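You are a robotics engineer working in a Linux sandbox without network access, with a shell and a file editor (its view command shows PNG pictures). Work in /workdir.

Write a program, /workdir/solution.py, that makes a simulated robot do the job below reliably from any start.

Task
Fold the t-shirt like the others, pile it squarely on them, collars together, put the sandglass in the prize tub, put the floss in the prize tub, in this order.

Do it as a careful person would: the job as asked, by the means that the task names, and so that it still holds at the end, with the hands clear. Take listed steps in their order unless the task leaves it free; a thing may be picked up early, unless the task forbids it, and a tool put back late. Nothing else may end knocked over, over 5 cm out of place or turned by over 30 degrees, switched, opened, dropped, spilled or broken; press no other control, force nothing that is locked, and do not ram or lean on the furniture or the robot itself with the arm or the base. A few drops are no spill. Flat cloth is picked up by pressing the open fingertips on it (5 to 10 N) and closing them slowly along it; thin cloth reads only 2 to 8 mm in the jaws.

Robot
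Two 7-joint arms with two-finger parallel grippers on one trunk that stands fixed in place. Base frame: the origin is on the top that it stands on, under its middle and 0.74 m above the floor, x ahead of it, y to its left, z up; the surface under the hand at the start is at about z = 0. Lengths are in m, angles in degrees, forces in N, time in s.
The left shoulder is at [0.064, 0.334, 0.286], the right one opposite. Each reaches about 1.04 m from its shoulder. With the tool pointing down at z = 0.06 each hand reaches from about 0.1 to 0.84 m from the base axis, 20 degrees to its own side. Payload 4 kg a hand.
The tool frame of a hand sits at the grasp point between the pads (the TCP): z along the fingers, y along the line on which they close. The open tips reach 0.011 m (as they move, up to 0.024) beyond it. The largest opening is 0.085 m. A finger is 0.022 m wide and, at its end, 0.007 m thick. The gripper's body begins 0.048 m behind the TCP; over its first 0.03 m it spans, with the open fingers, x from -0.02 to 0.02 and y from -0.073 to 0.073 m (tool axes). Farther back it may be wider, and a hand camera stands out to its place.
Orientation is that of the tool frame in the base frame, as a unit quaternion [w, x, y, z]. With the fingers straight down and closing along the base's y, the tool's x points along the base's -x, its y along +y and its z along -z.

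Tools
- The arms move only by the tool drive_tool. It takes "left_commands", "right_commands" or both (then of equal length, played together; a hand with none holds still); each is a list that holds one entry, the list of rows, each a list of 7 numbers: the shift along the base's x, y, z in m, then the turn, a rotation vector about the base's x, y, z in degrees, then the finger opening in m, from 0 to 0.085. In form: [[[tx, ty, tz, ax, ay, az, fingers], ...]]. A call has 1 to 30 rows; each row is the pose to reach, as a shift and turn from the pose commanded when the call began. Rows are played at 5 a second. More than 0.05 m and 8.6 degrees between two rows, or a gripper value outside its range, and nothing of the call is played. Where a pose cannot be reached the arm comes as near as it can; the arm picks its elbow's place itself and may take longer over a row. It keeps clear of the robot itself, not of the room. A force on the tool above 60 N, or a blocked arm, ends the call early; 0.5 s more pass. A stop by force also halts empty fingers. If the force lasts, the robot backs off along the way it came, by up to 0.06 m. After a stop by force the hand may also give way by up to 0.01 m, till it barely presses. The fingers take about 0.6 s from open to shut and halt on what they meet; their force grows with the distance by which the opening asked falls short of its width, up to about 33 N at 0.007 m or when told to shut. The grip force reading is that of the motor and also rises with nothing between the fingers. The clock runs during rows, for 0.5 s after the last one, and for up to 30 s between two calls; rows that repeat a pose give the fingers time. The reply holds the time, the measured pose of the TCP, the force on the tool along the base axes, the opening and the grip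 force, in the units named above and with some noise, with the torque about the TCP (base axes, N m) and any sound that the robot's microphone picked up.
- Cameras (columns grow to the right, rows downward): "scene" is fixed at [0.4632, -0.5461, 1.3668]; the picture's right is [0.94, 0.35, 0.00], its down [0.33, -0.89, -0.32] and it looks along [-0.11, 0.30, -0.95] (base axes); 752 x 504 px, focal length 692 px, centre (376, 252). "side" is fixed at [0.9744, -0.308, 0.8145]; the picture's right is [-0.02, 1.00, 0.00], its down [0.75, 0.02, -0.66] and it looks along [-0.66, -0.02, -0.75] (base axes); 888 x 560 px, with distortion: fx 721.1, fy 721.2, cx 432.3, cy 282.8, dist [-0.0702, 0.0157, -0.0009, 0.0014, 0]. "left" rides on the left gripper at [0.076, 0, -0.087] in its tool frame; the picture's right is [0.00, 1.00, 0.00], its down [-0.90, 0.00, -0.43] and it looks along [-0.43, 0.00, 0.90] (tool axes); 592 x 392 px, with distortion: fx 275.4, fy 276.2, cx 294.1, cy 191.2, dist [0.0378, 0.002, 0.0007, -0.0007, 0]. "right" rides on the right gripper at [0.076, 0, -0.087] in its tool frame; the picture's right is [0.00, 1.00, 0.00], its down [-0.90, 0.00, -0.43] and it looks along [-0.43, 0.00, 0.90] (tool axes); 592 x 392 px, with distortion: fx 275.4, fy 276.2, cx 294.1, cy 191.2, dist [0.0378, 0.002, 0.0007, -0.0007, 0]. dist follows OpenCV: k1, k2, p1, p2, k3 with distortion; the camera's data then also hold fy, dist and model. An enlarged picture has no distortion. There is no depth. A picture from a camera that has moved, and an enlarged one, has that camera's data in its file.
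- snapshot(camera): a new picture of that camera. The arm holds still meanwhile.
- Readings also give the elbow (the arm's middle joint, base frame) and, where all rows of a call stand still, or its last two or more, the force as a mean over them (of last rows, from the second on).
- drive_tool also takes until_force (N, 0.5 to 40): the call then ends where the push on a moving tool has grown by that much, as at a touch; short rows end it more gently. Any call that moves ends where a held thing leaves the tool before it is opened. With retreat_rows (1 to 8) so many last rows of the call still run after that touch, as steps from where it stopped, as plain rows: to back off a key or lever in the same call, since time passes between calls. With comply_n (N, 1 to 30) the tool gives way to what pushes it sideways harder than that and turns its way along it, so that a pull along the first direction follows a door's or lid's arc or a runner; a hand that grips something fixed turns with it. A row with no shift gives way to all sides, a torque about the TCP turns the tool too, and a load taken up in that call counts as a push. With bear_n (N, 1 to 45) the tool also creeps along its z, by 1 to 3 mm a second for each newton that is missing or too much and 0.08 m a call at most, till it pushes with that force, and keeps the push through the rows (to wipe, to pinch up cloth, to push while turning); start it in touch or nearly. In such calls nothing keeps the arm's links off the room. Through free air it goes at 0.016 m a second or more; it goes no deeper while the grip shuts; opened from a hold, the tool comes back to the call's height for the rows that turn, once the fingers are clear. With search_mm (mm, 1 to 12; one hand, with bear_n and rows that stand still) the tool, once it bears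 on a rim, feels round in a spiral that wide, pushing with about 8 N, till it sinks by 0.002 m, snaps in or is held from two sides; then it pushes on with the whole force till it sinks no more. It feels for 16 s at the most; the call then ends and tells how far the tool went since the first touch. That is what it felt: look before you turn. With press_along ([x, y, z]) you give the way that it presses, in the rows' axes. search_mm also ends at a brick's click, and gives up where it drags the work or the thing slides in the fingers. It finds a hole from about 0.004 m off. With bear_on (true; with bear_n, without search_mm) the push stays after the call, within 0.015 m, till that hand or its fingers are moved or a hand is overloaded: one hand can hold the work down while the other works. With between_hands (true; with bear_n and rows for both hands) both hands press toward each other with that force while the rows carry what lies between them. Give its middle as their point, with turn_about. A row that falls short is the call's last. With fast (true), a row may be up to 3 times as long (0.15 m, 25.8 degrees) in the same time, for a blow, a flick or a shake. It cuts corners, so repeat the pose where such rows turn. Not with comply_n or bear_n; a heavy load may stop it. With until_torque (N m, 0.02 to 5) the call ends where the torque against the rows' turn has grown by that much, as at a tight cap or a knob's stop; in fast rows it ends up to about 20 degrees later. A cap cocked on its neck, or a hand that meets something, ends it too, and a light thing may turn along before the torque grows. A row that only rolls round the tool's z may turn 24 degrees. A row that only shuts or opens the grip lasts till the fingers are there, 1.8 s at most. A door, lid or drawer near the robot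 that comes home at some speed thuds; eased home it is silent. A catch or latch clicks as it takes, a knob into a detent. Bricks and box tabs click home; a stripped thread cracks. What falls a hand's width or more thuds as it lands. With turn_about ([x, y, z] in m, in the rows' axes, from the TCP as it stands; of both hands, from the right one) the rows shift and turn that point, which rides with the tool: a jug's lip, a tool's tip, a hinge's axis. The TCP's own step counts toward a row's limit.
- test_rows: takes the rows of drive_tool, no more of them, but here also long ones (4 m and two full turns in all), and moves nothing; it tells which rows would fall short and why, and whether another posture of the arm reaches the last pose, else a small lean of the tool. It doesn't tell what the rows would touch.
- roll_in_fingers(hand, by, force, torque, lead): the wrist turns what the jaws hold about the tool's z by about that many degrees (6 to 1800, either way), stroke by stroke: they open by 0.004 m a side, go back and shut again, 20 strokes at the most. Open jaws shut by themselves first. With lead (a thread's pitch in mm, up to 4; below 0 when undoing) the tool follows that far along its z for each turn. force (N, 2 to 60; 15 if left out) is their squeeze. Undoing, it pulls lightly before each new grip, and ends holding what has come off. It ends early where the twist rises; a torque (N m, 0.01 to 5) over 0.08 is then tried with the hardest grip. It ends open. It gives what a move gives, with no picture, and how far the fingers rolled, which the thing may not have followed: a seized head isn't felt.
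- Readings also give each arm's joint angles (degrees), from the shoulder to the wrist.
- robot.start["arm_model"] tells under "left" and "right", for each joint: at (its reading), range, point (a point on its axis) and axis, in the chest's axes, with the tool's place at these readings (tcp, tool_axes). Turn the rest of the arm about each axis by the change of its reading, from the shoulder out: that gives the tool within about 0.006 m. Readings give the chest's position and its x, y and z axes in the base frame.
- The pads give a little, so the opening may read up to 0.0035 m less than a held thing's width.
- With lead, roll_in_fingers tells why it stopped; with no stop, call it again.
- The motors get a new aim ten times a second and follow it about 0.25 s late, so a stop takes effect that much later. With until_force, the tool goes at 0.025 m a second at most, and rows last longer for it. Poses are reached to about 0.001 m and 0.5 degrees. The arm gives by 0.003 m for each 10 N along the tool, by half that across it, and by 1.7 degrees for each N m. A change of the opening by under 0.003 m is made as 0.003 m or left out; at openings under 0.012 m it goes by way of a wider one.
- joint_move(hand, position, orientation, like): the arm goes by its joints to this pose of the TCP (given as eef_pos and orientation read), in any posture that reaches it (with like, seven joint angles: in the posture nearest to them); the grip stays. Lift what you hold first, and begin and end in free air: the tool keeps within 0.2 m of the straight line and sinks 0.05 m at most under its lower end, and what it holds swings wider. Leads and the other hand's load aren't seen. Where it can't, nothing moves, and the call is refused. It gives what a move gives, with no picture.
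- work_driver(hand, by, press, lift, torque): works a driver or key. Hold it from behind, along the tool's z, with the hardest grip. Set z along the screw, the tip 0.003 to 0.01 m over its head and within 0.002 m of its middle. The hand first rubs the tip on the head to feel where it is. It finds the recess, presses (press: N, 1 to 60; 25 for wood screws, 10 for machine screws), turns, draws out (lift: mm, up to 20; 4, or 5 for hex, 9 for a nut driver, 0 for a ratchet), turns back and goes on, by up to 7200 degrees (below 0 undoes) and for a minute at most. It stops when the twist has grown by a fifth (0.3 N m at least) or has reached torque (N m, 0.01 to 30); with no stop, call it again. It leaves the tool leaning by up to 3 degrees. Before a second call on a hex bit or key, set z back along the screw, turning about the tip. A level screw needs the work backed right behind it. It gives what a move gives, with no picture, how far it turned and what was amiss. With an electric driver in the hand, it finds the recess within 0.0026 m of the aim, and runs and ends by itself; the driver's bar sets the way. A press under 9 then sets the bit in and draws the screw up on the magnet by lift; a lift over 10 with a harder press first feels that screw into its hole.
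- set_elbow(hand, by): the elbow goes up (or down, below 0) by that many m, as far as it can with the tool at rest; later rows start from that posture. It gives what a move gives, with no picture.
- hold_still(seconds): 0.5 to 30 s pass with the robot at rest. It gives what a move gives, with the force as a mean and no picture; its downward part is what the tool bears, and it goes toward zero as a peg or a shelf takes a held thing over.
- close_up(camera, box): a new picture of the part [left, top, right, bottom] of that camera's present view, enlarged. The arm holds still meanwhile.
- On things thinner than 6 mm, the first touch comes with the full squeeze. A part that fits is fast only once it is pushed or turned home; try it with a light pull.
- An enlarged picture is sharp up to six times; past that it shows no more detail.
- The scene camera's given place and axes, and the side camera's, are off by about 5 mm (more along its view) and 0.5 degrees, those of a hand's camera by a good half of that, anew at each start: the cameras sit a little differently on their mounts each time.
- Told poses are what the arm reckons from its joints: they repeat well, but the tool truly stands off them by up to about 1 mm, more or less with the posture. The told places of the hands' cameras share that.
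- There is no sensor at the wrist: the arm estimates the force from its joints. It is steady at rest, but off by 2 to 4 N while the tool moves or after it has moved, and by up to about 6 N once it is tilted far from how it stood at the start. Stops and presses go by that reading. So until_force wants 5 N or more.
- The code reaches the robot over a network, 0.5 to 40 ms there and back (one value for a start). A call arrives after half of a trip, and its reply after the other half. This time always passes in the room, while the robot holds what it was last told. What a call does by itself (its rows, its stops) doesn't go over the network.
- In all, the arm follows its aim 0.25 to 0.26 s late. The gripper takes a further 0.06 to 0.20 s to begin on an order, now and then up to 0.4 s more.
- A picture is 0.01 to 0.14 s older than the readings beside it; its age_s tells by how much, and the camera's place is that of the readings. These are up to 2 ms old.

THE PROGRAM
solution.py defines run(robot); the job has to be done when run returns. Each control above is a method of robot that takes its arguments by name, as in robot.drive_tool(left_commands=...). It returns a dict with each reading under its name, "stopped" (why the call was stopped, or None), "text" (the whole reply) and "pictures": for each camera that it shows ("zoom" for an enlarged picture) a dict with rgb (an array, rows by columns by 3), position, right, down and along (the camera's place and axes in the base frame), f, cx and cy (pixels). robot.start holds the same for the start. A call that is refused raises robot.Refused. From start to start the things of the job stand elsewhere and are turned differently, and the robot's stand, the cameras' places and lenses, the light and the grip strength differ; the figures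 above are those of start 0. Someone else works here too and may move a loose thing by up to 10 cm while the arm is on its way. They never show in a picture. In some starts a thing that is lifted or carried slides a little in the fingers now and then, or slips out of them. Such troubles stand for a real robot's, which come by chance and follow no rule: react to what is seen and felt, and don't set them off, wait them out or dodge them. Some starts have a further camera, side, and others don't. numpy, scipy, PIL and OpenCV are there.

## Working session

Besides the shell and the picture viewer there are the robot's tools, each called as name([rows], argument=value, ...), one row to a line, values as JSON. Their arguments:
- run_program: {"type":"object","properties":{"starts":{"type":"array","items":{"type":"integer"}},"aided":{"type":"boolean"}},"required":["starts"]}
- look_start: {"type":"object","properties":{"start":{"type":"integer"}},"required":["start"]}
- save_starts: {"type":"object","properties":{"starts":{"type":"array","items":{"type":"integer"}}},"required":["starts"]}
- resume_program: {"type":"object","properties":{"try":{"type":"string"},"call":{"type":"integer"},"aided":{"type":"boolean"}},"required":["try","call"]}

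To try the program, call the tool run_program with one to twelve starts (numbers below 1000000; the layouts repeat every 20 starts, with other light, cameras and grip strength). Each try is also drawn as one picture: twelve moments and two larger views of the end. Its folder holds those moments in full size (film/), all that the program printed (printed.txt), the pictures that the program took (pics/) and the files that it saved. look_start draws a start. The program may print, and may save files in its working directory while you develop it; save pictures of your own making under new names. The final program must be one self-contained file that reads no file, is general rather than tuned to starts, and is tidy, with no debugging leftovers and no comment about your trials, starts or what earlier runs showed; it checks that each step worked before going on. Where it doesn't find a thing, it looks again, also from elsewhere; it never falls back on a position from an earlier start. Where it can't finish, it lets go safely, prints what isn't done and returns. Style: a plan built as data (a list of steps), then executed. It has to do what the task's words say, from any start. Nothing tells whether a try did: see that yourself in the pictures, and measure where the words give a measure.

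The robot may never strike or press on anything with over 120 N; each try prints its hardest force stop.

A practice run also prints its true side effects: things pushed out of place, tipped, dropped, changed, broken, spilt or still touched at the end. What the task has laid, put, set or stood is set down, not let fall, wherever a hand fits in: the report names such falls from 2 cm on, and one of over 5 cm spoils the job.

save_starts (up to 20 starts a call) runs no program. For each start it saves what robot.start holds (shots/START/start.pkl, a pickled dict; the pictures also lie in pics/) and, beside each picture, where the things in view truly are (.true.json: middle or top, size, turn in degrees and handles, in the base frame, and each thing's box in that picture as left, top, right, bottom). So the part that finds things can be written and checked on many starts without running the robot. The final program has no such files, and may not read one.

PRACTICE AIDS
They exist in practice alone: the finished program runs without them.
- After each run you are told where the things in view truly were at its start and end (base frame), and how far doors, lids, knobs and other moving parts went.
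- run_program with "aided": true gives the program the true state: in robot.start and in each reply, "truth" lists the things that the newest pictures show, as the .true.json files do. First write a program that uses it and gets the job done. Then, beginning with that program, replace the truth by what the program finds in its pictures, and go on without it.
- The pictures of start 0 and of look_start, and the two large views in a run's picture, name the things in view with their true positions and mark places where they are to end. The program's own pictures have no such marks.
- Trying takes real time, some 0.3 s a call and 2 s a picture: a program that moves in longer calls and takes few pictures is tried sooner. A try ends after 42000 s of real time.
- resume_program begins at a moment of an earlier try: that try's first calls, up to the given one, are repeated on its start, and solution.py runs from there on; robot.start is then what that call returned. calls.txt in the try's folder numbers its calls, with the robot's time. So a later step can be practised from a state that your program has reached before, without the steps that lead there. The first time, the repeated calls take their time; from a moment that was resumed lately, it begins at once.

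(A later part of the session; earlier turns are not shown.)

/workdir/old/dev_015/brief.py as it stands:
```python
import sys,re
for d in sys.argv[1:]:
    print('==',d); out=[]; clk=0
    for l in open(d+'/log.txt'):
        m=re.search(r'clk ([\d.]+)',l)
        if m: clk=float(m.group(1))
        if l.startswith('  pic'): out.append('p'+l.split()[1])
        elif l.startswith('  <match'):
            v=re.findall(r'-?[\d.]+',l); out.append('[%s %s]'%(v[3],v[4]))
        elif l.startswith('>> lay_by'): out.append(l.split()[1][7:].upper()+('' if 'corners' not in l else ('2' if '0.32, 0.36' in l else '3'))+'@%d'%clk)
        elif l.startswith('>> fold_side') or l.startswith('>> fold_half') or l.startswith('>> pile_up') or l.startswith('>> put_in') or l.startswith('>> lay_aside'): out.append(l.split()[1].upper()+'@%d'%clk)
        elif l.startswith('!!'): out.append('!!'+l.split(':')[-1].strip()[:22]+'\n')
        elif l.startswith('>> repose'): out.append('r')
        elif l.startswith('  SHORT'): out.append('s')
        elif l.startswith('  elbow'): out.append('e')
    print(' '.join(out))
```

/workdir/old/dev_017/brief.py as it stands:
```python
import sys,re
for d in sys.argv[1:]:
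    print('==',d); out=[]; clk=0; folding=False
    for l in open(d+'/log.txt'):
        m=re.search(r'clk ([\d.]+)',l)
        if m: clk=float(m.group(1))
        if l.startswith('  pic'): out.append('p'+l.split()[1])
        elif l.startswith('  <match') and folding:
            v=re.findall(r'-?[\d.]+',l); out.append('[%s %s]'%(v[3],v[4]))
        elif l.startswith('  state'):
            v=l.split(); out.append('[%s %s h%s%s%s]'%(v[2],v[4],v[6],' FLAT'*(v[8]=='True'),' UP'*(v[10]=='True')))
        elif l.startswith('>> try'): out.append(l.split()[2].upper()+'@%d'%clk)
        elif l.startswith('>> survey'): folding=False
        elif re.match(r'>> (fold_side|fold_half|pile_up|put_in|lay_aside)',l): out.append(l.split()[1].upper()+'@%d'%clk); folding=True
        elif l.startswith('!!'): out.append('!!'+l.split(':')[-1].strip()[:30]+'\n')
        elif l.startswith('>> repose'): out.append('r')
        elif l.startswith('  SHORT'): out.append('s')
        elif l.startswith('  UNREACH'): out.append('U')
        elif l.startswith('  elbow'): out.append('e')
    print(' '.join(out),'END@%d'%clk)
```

run_program(starts=[80,81,82,83,84,85,86,89,90,93,97,99])

```text
start 80: the program ran to its end; ended at 457 s after 299 calls; force stops 0; side effects: none; picture: runs/018_start80/film.png
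truly, at the start (base frame, m): orange t-shirt middle [0.423, -0.061, 0.032], its own corners (two of the hem, then the upper outer ends) [[0.344, -0.065, 0.001], [0.416, -0.057, 0.001], [0.472, -0.159, 0.001], [0.368, 0.016, 0.001]], the middle of its top edge [0.507, -0.083, 0.005], 20% lying open; sandglass middle [0.536, -0.327, 0.041], turned -43.0 degrees; prize tub top [0.384, -0.394, 0.006], turned 111.0 degrees; floss middle [0.582, -0.369, 0.027], turned -43.0 degrees; prize tub middle [0.384, -0.394, 0.019], turned 111.0 degrees; white gift tray middle [0.561, -0.35, 0.006], turned -43.0 degrees
truly, at the end (base frame, m): orange t-shirt middle [0.423, 0.012, 0.004], its own corners (two of the hem, then the upper outer ends) [[0.207, -0.154, 0.012], [0.196, 0.148, 0.01], [0.527, 0.255, 0.009], [0.484, -0.174, 0.002]], the middle of its top edge [0.626, 0.014, 0.002], 96% lying open; sandglass middle [0.536, -0.327, 0.041], turned -43.0 degrees; prize tub top [0.384, -0.394, 0.006], turned 111.0 degrees; floss middle [0.582, -0.369, 0.027], turned -43.0 degrees; folded orange t-shirt middle [0.447, 0.373, 0.041], turned 121.0 degrees; folded orange t-shirt middle [0.451, 0.375, 0.02], turned 119.0 degrees; white pile board middle [0.451, 0.372, 0.005], turned 120.0 degrees; prize tub middle [0.384, -0.394, 0.019], turned 111.0 degrees; white gift tray middle [0.561, -0.35, 0.006], turned -43.0 degrees
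lay it on the pile: the collar does not lie on the hem
spread the t-shirt face down: time cap
Not done: spread the t-shirt face down; fold in its right side; fold in its left side; fold it in half; lay it on the pile; put the sandglass in the prize tub; put the floss in the prize tub

start 81: the program ran to its end; ended at 481 s after 296 calls; force stops 0; side effects: none; picture: runs/018_start81/film.png
truly, at the start (base frame, m): orange t-shirt middle [0.467, 0.021, 0.032], its own corners (two of the hem, then the upper outer ends) [[0.546, 0.025, 0.001], [0.474, 0.017, 0.001], [0.418, 0.119, 0.001], [0.522, -0.056, 0.001]], the middle of its top edge [0.383, 0.043, 0.005], 21% lying open; sandglass middle [0.606, -0.323, 0.041], turned -90.0 degrees; prize tub top [0.454, -0.288, 0.006], turned 106.0 degrees; floss middle [0.605, -0.385, 0.027], turned -90.0 degrees; prize tub middle [0.454, -0.288, 0.019], turned 106.0 degrees; white gift tray middle [0.605, -0.357, 0.006], turned -90.0 degrees
truly, at the end (base frame, m): orange t-shirt middle [0.401, 0.072, 0.007], its own corners (two of the hem, then the upper outer ends) [[0.61, 0.227, 0.003], [0.601, -0.091, 0.01], [0.303, -0.108, 0.009], [0.307, 0.251, 0.009]], the middle of its top edge [0.362, 0.07, 0.002], 73% lying open; sandglass middle [0.606, -0.323, 0.041], turned -90.0 degrees; prize tub top [0.454, -0.288, 0.006], turned 106.0 degrees; floss middle [0.605, -0.385, 0.027], turned -90.0 degrees; folded orange t-shirt middle [0.533, 0.475, 0.041], turned 91.0 degrees; prize tub middle [0.454, -0.288, 0.019], turned 106.0 degrees; folded orange t-shirt middle [0.535, 0.472, 0.02], turned 89.0 degrees; white pile board middle [0.536, 0.472, 0.005], turned 90.0 degrees; white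 gift tray middle [0.605, -0.357, 0.006], turned -90.0 degrees
truly, parts that move: locker six door turns from 0 (shut) to 88 (open) degrees: 0 at the start, 0 to 0 on the way, 0 at the end
lay it on the pile: the collar does not lie on the hem
spread the t-shirt face down: time cap
Not done: spread the t-shirt face down; fold in its right side; fold in its left side; fold it in half; lay it on the pile; put the sandglass in the prize tub; put the floss in the prize tub

start 82: the program ran to its end; ended at 455 s after 264 calls; force stops 0; side effects: none; picture: runs/018_start82/film.png
truly, at the start (base frame, m): orange t-shirt middle [0.467, -0.079, 0.032], its own corners (two of the hem, then the upper outer ends) [[0.546, -0.075, 0.001], [0.474, -0.083, 0.001], [0.418, 0.019, 0.001], [0.522, -0.156, 0.001]], the middle of its top edge [0.383, -0.057, 0.005], 21% lying open; sandglass middle [0.577, -0.342, 0.041], turned 43.0 degrees; prize tub top [0.447, -0.36, 0.006], turned 78.0 degrees; floss middle [0.622, -0.3, 0.027], turned 43.0 degrees; prize tub middle [0.447, -0.36, 0.019], turned 78.0 degrees; white gift tray middle [0.602, -0.319, 0.006], turned 43.0 degrees
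truly, at the end (base frame, m): orange t-shirt middle [0.403, -0.047, 0.005], its own corners (two of the hem, then the upper outer ends) [[0.602, 0.11, 0.003], [0.603, -0.202, 0.002], [0.302, -0.287, 0.009], [0.308, 0.193, 0.01]], the middle of its top edge [0.409, -0.048, 0.006], 73% lying open; sandglass middle [0.577, -0.342, 0.041], turned 43.0 degrees; prize tub top [0.447, -0.36, 0.006], turned 78.0 degrees; floss middle [0.622, -0.3, 0.027], turned 43.0 degrees; folded orange t-shirt middle [0.524, 0.341, 0.041], turned 102.0 degrees; prize tub middle [0.447, -0.36, 0.019], turned 78.0 degrees; folded orange t-shirt middle [0.524, 0.331, 0.02], turned 100.0 degrees; white pile board middle [0.527, 0.338, 0.005], turned 101.0 degrees; white gift tray middle [0.602, -0.319, 0.006], turned 43.0 degrees
lay it on the pile: the folded shirt does not lie square
spread the t-shirt face down: time cap
Not done: spread the t-shirt face down; fold in its right side; fold in its left side; fold it in half; lay it on the pile; put the sandglass in the prize tub; put the floss in the prize tub

start 83: the program ran to its end; ended at 252 s after 167 calls; force stops 0; side effects: none; picture: runs/018_start83/film.png
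truly, at the start (base frame, m): orange t-shirt middle [0.42, -0.107, 0.035], its own corners (two of the hem, then the upper outer ends) [[0.427, -0.063, 0.001], [0.447, -0.113, 0.002], [0.429, -0.223, 0.001], [0.362, -0.067, 0.001]], the middle of its top edge [0.419, -0.137, 0.056], 19% lying open; sandglass middle [0.579, -0.453, 0.041], turned -84.0 degrees; prize tub top [0.45, -0.384, 0.006], turned -93.0 degrees; floss middle [0.585, -0.515, 0.027], turned -84.0 degrees; prize tub middle [0.45, -0.384, 0.019], turned -93.0 degrees; white gift tray middle [0.582, -0.487, 0.006], turned -84.0 degrees
truly, at the end (base frame, m): orange t-shirt middle [0.47, 0.324, 0.067], its own corners (two of the hem, then the upper outer ends) [[0.394, 0.243, 0.064], [0.358, 0.297, 0.07], [0.448, 0.399, 0.061], [0.527, 0.303, 0.065]], the middle of its top edge [0.376, 0.277, 0.075], 25% lying open; sandglass middle [0.432, -0.41, 0.041], turned -83.0 degrees; prize tub top [0.45, -0.384, 0.006], turned -93.0 degrees; floss middle [0.461, -0.364, 0.027], turned -93.0 degrees; folded orange t-shirt middle [0.447, 0.322, 0.041], turned 121.0 degrees; folded orange t-shirt middle [0.452, 0.324, 0.02], turned 119.0 degrees; prize tub middle [0.45, -0.384, 0.019], turned -93.0 degrees; white pile board middle [0.453, 0.321, 0.005], turned 120.0 degrees; white gift tray middle [0.582, -0.487, 0.006], turned -84.0 degrees

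start 84: the program ran to its end; ended at 593 s after 341 calls; force stops 0; side effects: none; picture: runs/018_start84/film.png
truly, at the start (base frame, m): orange t-shirt middle [0.423, -0.111, 0.032], its own corners (two of the hem, then the upper outer ends) [[0.344, -0.115, 0.001], [0.416, -0.107, 0.001], [0.472, -0.209, 0.001], [0.368, -0.034, 0.001]], the middle of its top edge [0.507, -0.133, 0.005], 20% lying open; sandglass middle [0.582, -0.39, 0.041], turned -132.0 degrees; prize tub top [0.38, -0.437, 0.006], turned 104.0 degrees; floss middle [0.541, -0.436, 0.027], turned -132.0 degrees; prize tub middle [0.38, -0.437, 0.019], turned 104.0 degrees; white gift tray middle [0.559, -0.415, 0.006], turned -132.0 degrees
truly, at the end (base frame, m): orange t-shirt middle [0.438, 0.334, 0.066], its own corners (two of the hem, then the upper outer ends) [[0.333, 0.341, 0.061], [0.339, 0.378, 0.056], [0.441, 0.374, 0.06], [0.437, 0.376, 0.075]], the middle of its top edge [0.331, 0.354, 0.069], 25% lying open; sandglass middle [0.356, -0.415, 0.041], turned 102.0 degrees; prize tub top [0.38, -0.437, 0.006], turned 104.0 degrees; floss middle [0.391, -0.455, 0.027], turned 103.0 degrees; folded orange t-shirt middle [0.428, 0.328, 0.041], turned 81.0 degrees; folded orange t-shirt middle [0.43, 0.33, 0.02], turned 79.0 degrees; white pile board middle [0.436, 0.323, 0.005], turned 79.0 degrees; prize tub middle [0.38, -0.437, 0.019], turned 104.0 degrees; white gift tray middle [0.559, -0.415, 0.006], turned -132.0 degrees; locker six door middle [0.194, 0.678, 0.367], turned to 0.0 degrees (shut 0.0, open 88.0)
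truly, parts that move: locker six door turns from 0 (shut) to 88 (open) degrees: 0 at the start, 0 to 0 on the way, 0 at the end
lay it on the pile: the collar does not lie on the hem
lay it on the pile: the way to the pile is out of reach

start 85: the program ran to its end; ended at 472 s after 284 calls; force stops 0; side effects: none; picture: runs/018_start85/film.png
truly, at the start (base frame, m): orange t-shirt middle [0.37, -0.033, 0.035], its own corners (two of the hem, then the upper outer ends) [[0.363, -0.077, 0.001], [0.343, -0.027, 0.002], [0.361, 0.083, 0.001], [0.428, -0.073, 0.001]], the middle of its top edge [0.371, -0.003, 0.056], 18% lying open; sandglass middle [0.515, -0.373, 0.041], turned 57.0 degrees; prize tub top [0.368, -0.311, 0.006], turned 89.0 degrees; floss middle [0.548, -0.321, 0.027], turned 57.0 degrees; prize tub middle [0.368, -0.311, 0.019], turned 89.0 degrees; white gift tray middle [0.533, -0.345, 0.006], turned 57.0 degrees
truly, at the end (base frame, m): orange t-shirt middle [0.391, 0.038, 0.005], its own corners (two of the hem, then the upper outer ends) [[0.601, -0.124, 0.002], [0.592, 0.197, 0.009], [0.293, 0.28, 0.009], [0.292, -0.208, 0.014]], the middle of its top edge [0.377, 0.039, 0.006], 74% lying open; sandglass middle [0.515, -0.373, 0.041], turned 57.0 degrees; prize tub top [0.368, -0.311, 0.006], turned 89.0 degrees; floss middle [0.548, -0.321, 0.027], turned 57.0 degrees; folded orange t-shirt middle [0.478, 0.419, 0.041], turned 89.0 degrees; folded orange t-shirt middle [0.48, 0.417, 0.02], turned 86.0 degrees; white pile board middle [0.481, 0.416, 0.005], turned 87.0 degrees; white gift tray middle [0.533, -0.345, 0.006], turned 57.0 degrees; prize tub middle [0.368, -0.311, 0.019], turned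 89.0 degrees
lay it on the pile: the shirt has not the shape that it should have by now
lay it on the pile: the collar does not lie on the hem
spread the t-shirt face down: time cap
Not done: spread the t-shirt face down; fold in its right side; fold in its left side; fold it in half; lay it on the pile; put the sandglass in the prize tub; put the floss in the prize tub

start 86: the program ran to its end; ended at 467 s after 254 calls; force stops 0; side effects: none; picture: runs/018_start86/film.png
truly, at the start (base frame, m): orange t-shirt middle [0.467, -0.029, 0.032], its own corners (two of the hem, then the upper outer ends) [[0.546, -0.025, 0.001], [0.474, -0.033, 0.001], [0.418, 0.069, 0.001], [0.522, -0.106, 0.001]], the middle of its top edge [0.383, -0.007, 0.005], 21% lying open; sandglass middle [0.62, -0.336, 0.041], turned -88.0 degrees; prize tub top [0.421, -0.337, 0.006], turned 87.0 degrees; floss middle [0.622, -0.398, 0.027], turned -88.0 degrees; prize tub middle [0.421, -0.337, 0.019], turned 87.0 degrees; white gift tray middle [0.621, -0.37, 0.006], turned -88.0 degrees
truly, at the end (base frame, m): orange t-shirt middle [0.422, -0.025, 0.007], its own corners (two of the hem, then the upper outer ends) [[0.196, -0.151, 0.007], [0.214, 0.135, 0.015], [0.474, 0.104, 0.005], [0.465, -0.189, 0.001]], the middle of its top edge [0.628, -0.032, 0.002], 83% lying open; sandglass middle [0.62, -0.336, 0.041], turned -88.0 degrees; prize tub top [0.421, -0.337, 0.006], turned 87.0 degrees; floss middle [0.622, -0.398, 0.027], turned -88.0 degrees; folded orange t-shirt middle [0.498, 0.37, 0.041], turned 65.0 degrees; folded orange t-shirt middle [0.5, 0.361, 0.02], turned 62.0 degrees; prize tub middle [0.421, -0.337, 0.019], turned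 87.0 degrees; white pile board middle [0.499, 0.366, 0.005], turned 64.0 degrees; white gift tray middle [0.621, -0.37, 0.006], turned -88.0 degrees
truly, parts that move: locker six door turns from 0 (shut) to 88 (open) degrees: 0 at the start, 0 to 0 on the way, 0 at the end
lay it on the pile: the collar does not lie on the hem
spread the t-shirt face down: time cap
Not done: spread the t-shirt face down; fold in its right side; fold in its left side; fold it in half; lay it on the pile; put the sandglass in the prize tub; put the floss in the prize tub

start 89: the program ran to its end; ended at 234 s after 158 calls; force stops 0; side effects: none; picture: runs/018_start89/film.png
truly, at the start (base frame, m): orange t-shirt middle [0.423, -0.111, 0.032], its own corners (two of the hem, then the upper outer ends) [[0.344, -0.115, 0.001], [0.416, -0.107, 0.001], [0.472, -0.209, 0.001], [0.368, -0.034, 0.001]], the middle of its top edge [0.507, -0.133, 0.005], 20% lying open; sandglass middle [0.527, -0.405, 0.041], turned -38.0 degrees; prize tub top [0.396, -0.437, 0.006], turned 99.0 degrees; floss middle [0.576, -0.443, 0.027], turned -38.0 degrees; prize tub middle [0.396, -0.437, 0.019], turned 99.0 degrees; white gift tray middle [0.554, -0.426, 0.006], turned -38.0 degrees
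truly, at the end (base frame, m): orange t-shirt middle [0.495, 0.307, 0.066], its own corners (two of the hem, then the upper outer ends) [[0.377, 0.298, 0.066], [0.397, 0.347, 0.067], [0.51, 0.341, 0.069], [0.492, 0.27, 0.06]], the middle of its top edge [0.392, 0.325, 0.063], 25% lying open; sandglass middle [0.376, -0.417, 0.041], turned -81.0 degrees; prize tub top [0.396, -0.437, 0.006], turned 99.0 degrees; floss middle [0.407, -0.459, 0.027], turned -81.0 degrees; folded orange t-shirt middle [0.49, 0.302, 0.041], turned 82.0 degrees; folded orange t-shirt middle [0.492, 0.304, 0.02], turned 79.0 degrees; prize tub middle [0.396, -0.437, 0.019], turned 99.0 degrees; white pile board middle [0.492, 0.298, 0.005], turned 80.0 degrees; white gift tray middle [0.554, -0.426, 0.006], turned -38.0 degrees

start 90: the program ran to its end; ended at 457 s after 259 calls; force stops 0; side effects: none; picture: runs/018_start90/film.png
truly, at the start (base frame, m): orange t-shirt middle [0.47, -0.033, 0.035], its own corners (two of the hem, then the upper outer ends) [[0.463, -0.077, 0.001], [0.443, -0.027, 0.002], [0.461, 0.083, 0.001], [0.528, -0.073, 0.001]], the middle of its top edge [0.471, -0.003, 0.056], 18% lying open; sandglass middle [0.63, -0.298, 0.041], turned 146.0 degrees; prize tub top [0.425, -0.341, 0.006], turned 104.0 degrees; floss middle [0.579, -0.263, 0.027], turned 146.0 degrees; prize tub middle [0.425, -0.341, 0.019], turned 104.0 degrees; white gift tray middle [0.602, -0.279, 0.006], turned 146.0 degrees
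truly, at the end (base frame, m): orange t-shirt middle [0.397, 0.011, 0.006], its own corners (two of the hem, then the upper outer ends) [[0.161, -0.028, 0.013], [0.185, 0.157, 0.013], [0.5, 0.15, 0.001], [0.452, -0.036, 0.01]], the middle of its top edge [0.594, -0.028, 0.002], 75% lying open; sandglass middle [0.63, -0.298, 0.041], turned 146.0 degrees; prize tub top [0.425, -0.341, 0.006], turned 104.0 degrees; floss middle [0.579, -0.263, 0.027], turned 146.0 degrees; folded orange t-shirt middle [0.481, 0.37, 0.041], turned 67.0 degrees; folded orange t-shirt middle [0.482, 0.361, 0.02], turned 64.0 degrees; prize tub middle [0.425, -0.341, 0.019], turned 104.0 degrees; white pile board middle [0.484, 0.365, 0.005], turned 65.0 degrees; white gift tray middle [0.602, -0.279, 0.006], turned 146.0 degrees
truly, parts that move: locker six door turns from 0 (shut) to 88 (open) degrees: 0 at the start, 0 to 0 on the way, 0 at the end
lay it on the pile: the folded shirt does not lie square
spread the t-shirt face down: the shirt had to be taken off the pile
fold in its left side: time cap
Not done: fold in its left side; fold it in half; lay it on the pile; put the sandglass in the prize tub; put the floss in the prize tub

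start 93: the program ran to its end; ended at 471 s after 257 calls; force stops 0; side effects: none; picture: runs/018_start93/film.png
truly, at the start (base frame, m): orange t-shirt middle [0.37, -0.033, 0.035], its own corners (two of the hem, then the upper outer ends) [[0.363, -0.077, 0.001], [0.343, -0.027, 0.002], [0.361, 0.083, 0.001], [0.428, -0.073, 0.001]], the middle of its top edge [0.371, -0.003, 0.056], 18% lying open; sandglass middle [0.56, -0.409, 0.041], turned 151.0 degrees; prize tub top [0.354, -0.339, 0.006], turned 80.0 degrees; floss middle [0.506, -0.379, 0.027], turned 151.0 degrees; prize tub middle [0.354, -0.339, 0.019], turned 80.0 degrees; white gift tray middle [0.531, -0.392, 0.006], turned 151.0 degrees
truly, at the end (base frame, m): orange t-shirt middle [0.375, 0.014, 0.004], its own corners (two of the hem, then the upper outer ends) [[0.582, -0.177, 0.007], [0.266, -0.239, 0.007], [0.191, 0.067, 0.001], [0.54, 0.126, 0.001]], the middle of its top edge [0.333, 0.209, 0.002], 96% lying open; sandglass middle [0.56, -0.409, 0.041], turned 151.0 degrees; prize tub top [0.354, -0.339, 0.006], turned 80.0 degrees; floss middle [0.506, -0.379, 0.027], turned 151.0 degrees; folded orange t-shirt middle [0.416, 0.409, 0.041], turned 121.0 degrees; folded orange t-shirt middle [0.42, 0.411, 0.02], turned 119.0 degrees; white pile board middle [0.42, 0.408, 0.005], turned 120.0 degrees; white gift tray middle [0.531, -0.392, 0.006], turned 151.0 degrees; prize tub middle [0.354, -0.339, 0.019], turned 80.0 degrees
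lay it on the pile: the shirt has not the shape that it should have by now
spread the t-shirt face down: time cap
Not done: spread the t-shirt face down; fold in its right side; fold in its left side; fold it in half; lay it on the pile; put the sandglass in the prize tub; put the floss in the prize tub

start 97: the program ran to its end; ended at 463 s after 374 calls; force stops 0; side effects: none; picture: runs/018_start97/film.png
truly, at the start (base frame, m): orange t-shirt middle [0.47, 0.067, 0.035], its own corners (two of the hem, then the upper outer ends) [[0.463, 0.023, 0.001], [0.443, 0.073, 0.002], [0.461, 0.183, 0.001], [0.528, 0.027, 0.001]], the middle of its top edge [0.471, 0.097, 0.056], 18% lying open; sandglass middle [0.609, -0.221, 0.041], turned 104.0 degrees; prize tub top [0.435, -0.248, 0.006], turned 74.0 degrees; floss middle [0.594, -0.161, 0.027], turned 104.0 degrees; prize tub middle [0.435, -0.248, 0.019], turned 74.0 degrees; white gift tray middle [0.601, -0.188, 0.006], turned 104.0 degrees
truly, at the end (base frame, m): orange t-shirt middle [0.344, 0.11, 0.007], its own corners (two of the hem, then the upper outer ends) [[0.49, -0.111, 0.005], [0.588, 0.194, 0.002], [0.307, 0.291, 0.01], [0.183, -0.04, 0.005]], the middle of its top edge [0.304, 0.126, 0.002], 75% lying open; sandglass middle [0.609, -0.221, 0.041], turned 104.0 degrees; prize tub top [0.435, -0.248, 0.006], turned 74.0 degrees; floss middle [0.594, -0.161, 0.027], turned 104.0 degrees; folded orange t-shirt middle [0.494, 0.514, 0.041], turned 107.0 degrees; prize tub middle [0.435, -0.248, 0.019], turned 74.0 degrees; folded orange t-shirt middle [0.496, 0.507, 0.02], turned 104.0 degrees; white pile board middle [0.498, 0.512, 0.005], turned 105.0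 degrees; white gift tray middle [0.601, -0.188, 0.006], turned 104.0 degrees
spread the t-shirt face down: time cap
Not done: spread the t-shirt face down; fold in its right side; fold in its left side; fold it in half; lay it on the pile; put the sandglass in the prize tub; put the floss in the prize tub

start 99: the program ran to its end; ended at 470 s after 379 calls; force stops 0; side effects: none; picture: runs/018_start99/film.png
truly, at the start (base frame, m): orange t-shirt middle [0.47, 0.017, 0.035], its own corners (two of the hem, then the upper outer ends) [[0.463, -0.027, 0.001], [0.443, 0.023, 0.002], [0.461, 0.133, 0.001], [0.528, -0.023, 0.001]], the middle of its top edge [0.471, 0.047, 0.056], 18% lying open; sandglass middle [0.656, -0.346, 0.041], turned -140.0 degrees; prize tub top [0.456, -0.236, 0.006], turned 88.0 degrees; floss middle [0.609, -0.386, 0.027], turned -140.0 degrees; prize tub middle [0.456, -0.236, 0.019], turned 88.0 degrees; white gift tray middle [0.63, -0.368, 0.006], turned -140.0 degrees
truly, at the end (base frame, m): orange t-shirt middle [0.411, 0.076, 0.007], its own corners (two of the hem, then the upper outer ends) [[0.62, -0.079, 0.002], [0.615, 0.236, 0.003], [0.309, 0.242, 0.017], [0.305, -0.118, 0.004]], the middle of its top edge [0.369, 0.077, 0.002], 75% lying open; sandglass middle [0.656, -0.346, 0.041], turned -140.0 degrees; prize tub top [0.456, -0.236, 0.006], turned 88.0 degrees; floss middle [0.609, -0.386, 0.027], turned -140.0 degrees; folded orange t-shirt middle [0.578, 0.425, 0.041], turned 89.0 degrees; folded orange t-shirt middle [0.58, 0.424, 0.02], turned 86.0 degrees; prize tub middle [0.456, -0.236, 0.019], turned 88.0 degrees; white pile board middle [0.581, 0.422, 0.005],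 turned 87.0 degrees; white gift tray middle [0.63, -0.368, 0.006], turned -140.0 degrees
spread the t-shirt face down: time cap
Not done: spread the t-shirt face down; fold in its right side; fold in its left side; fold it in half; lay it on the pile; put the sandglass in the prize tub; put the floss in the prize tub
```

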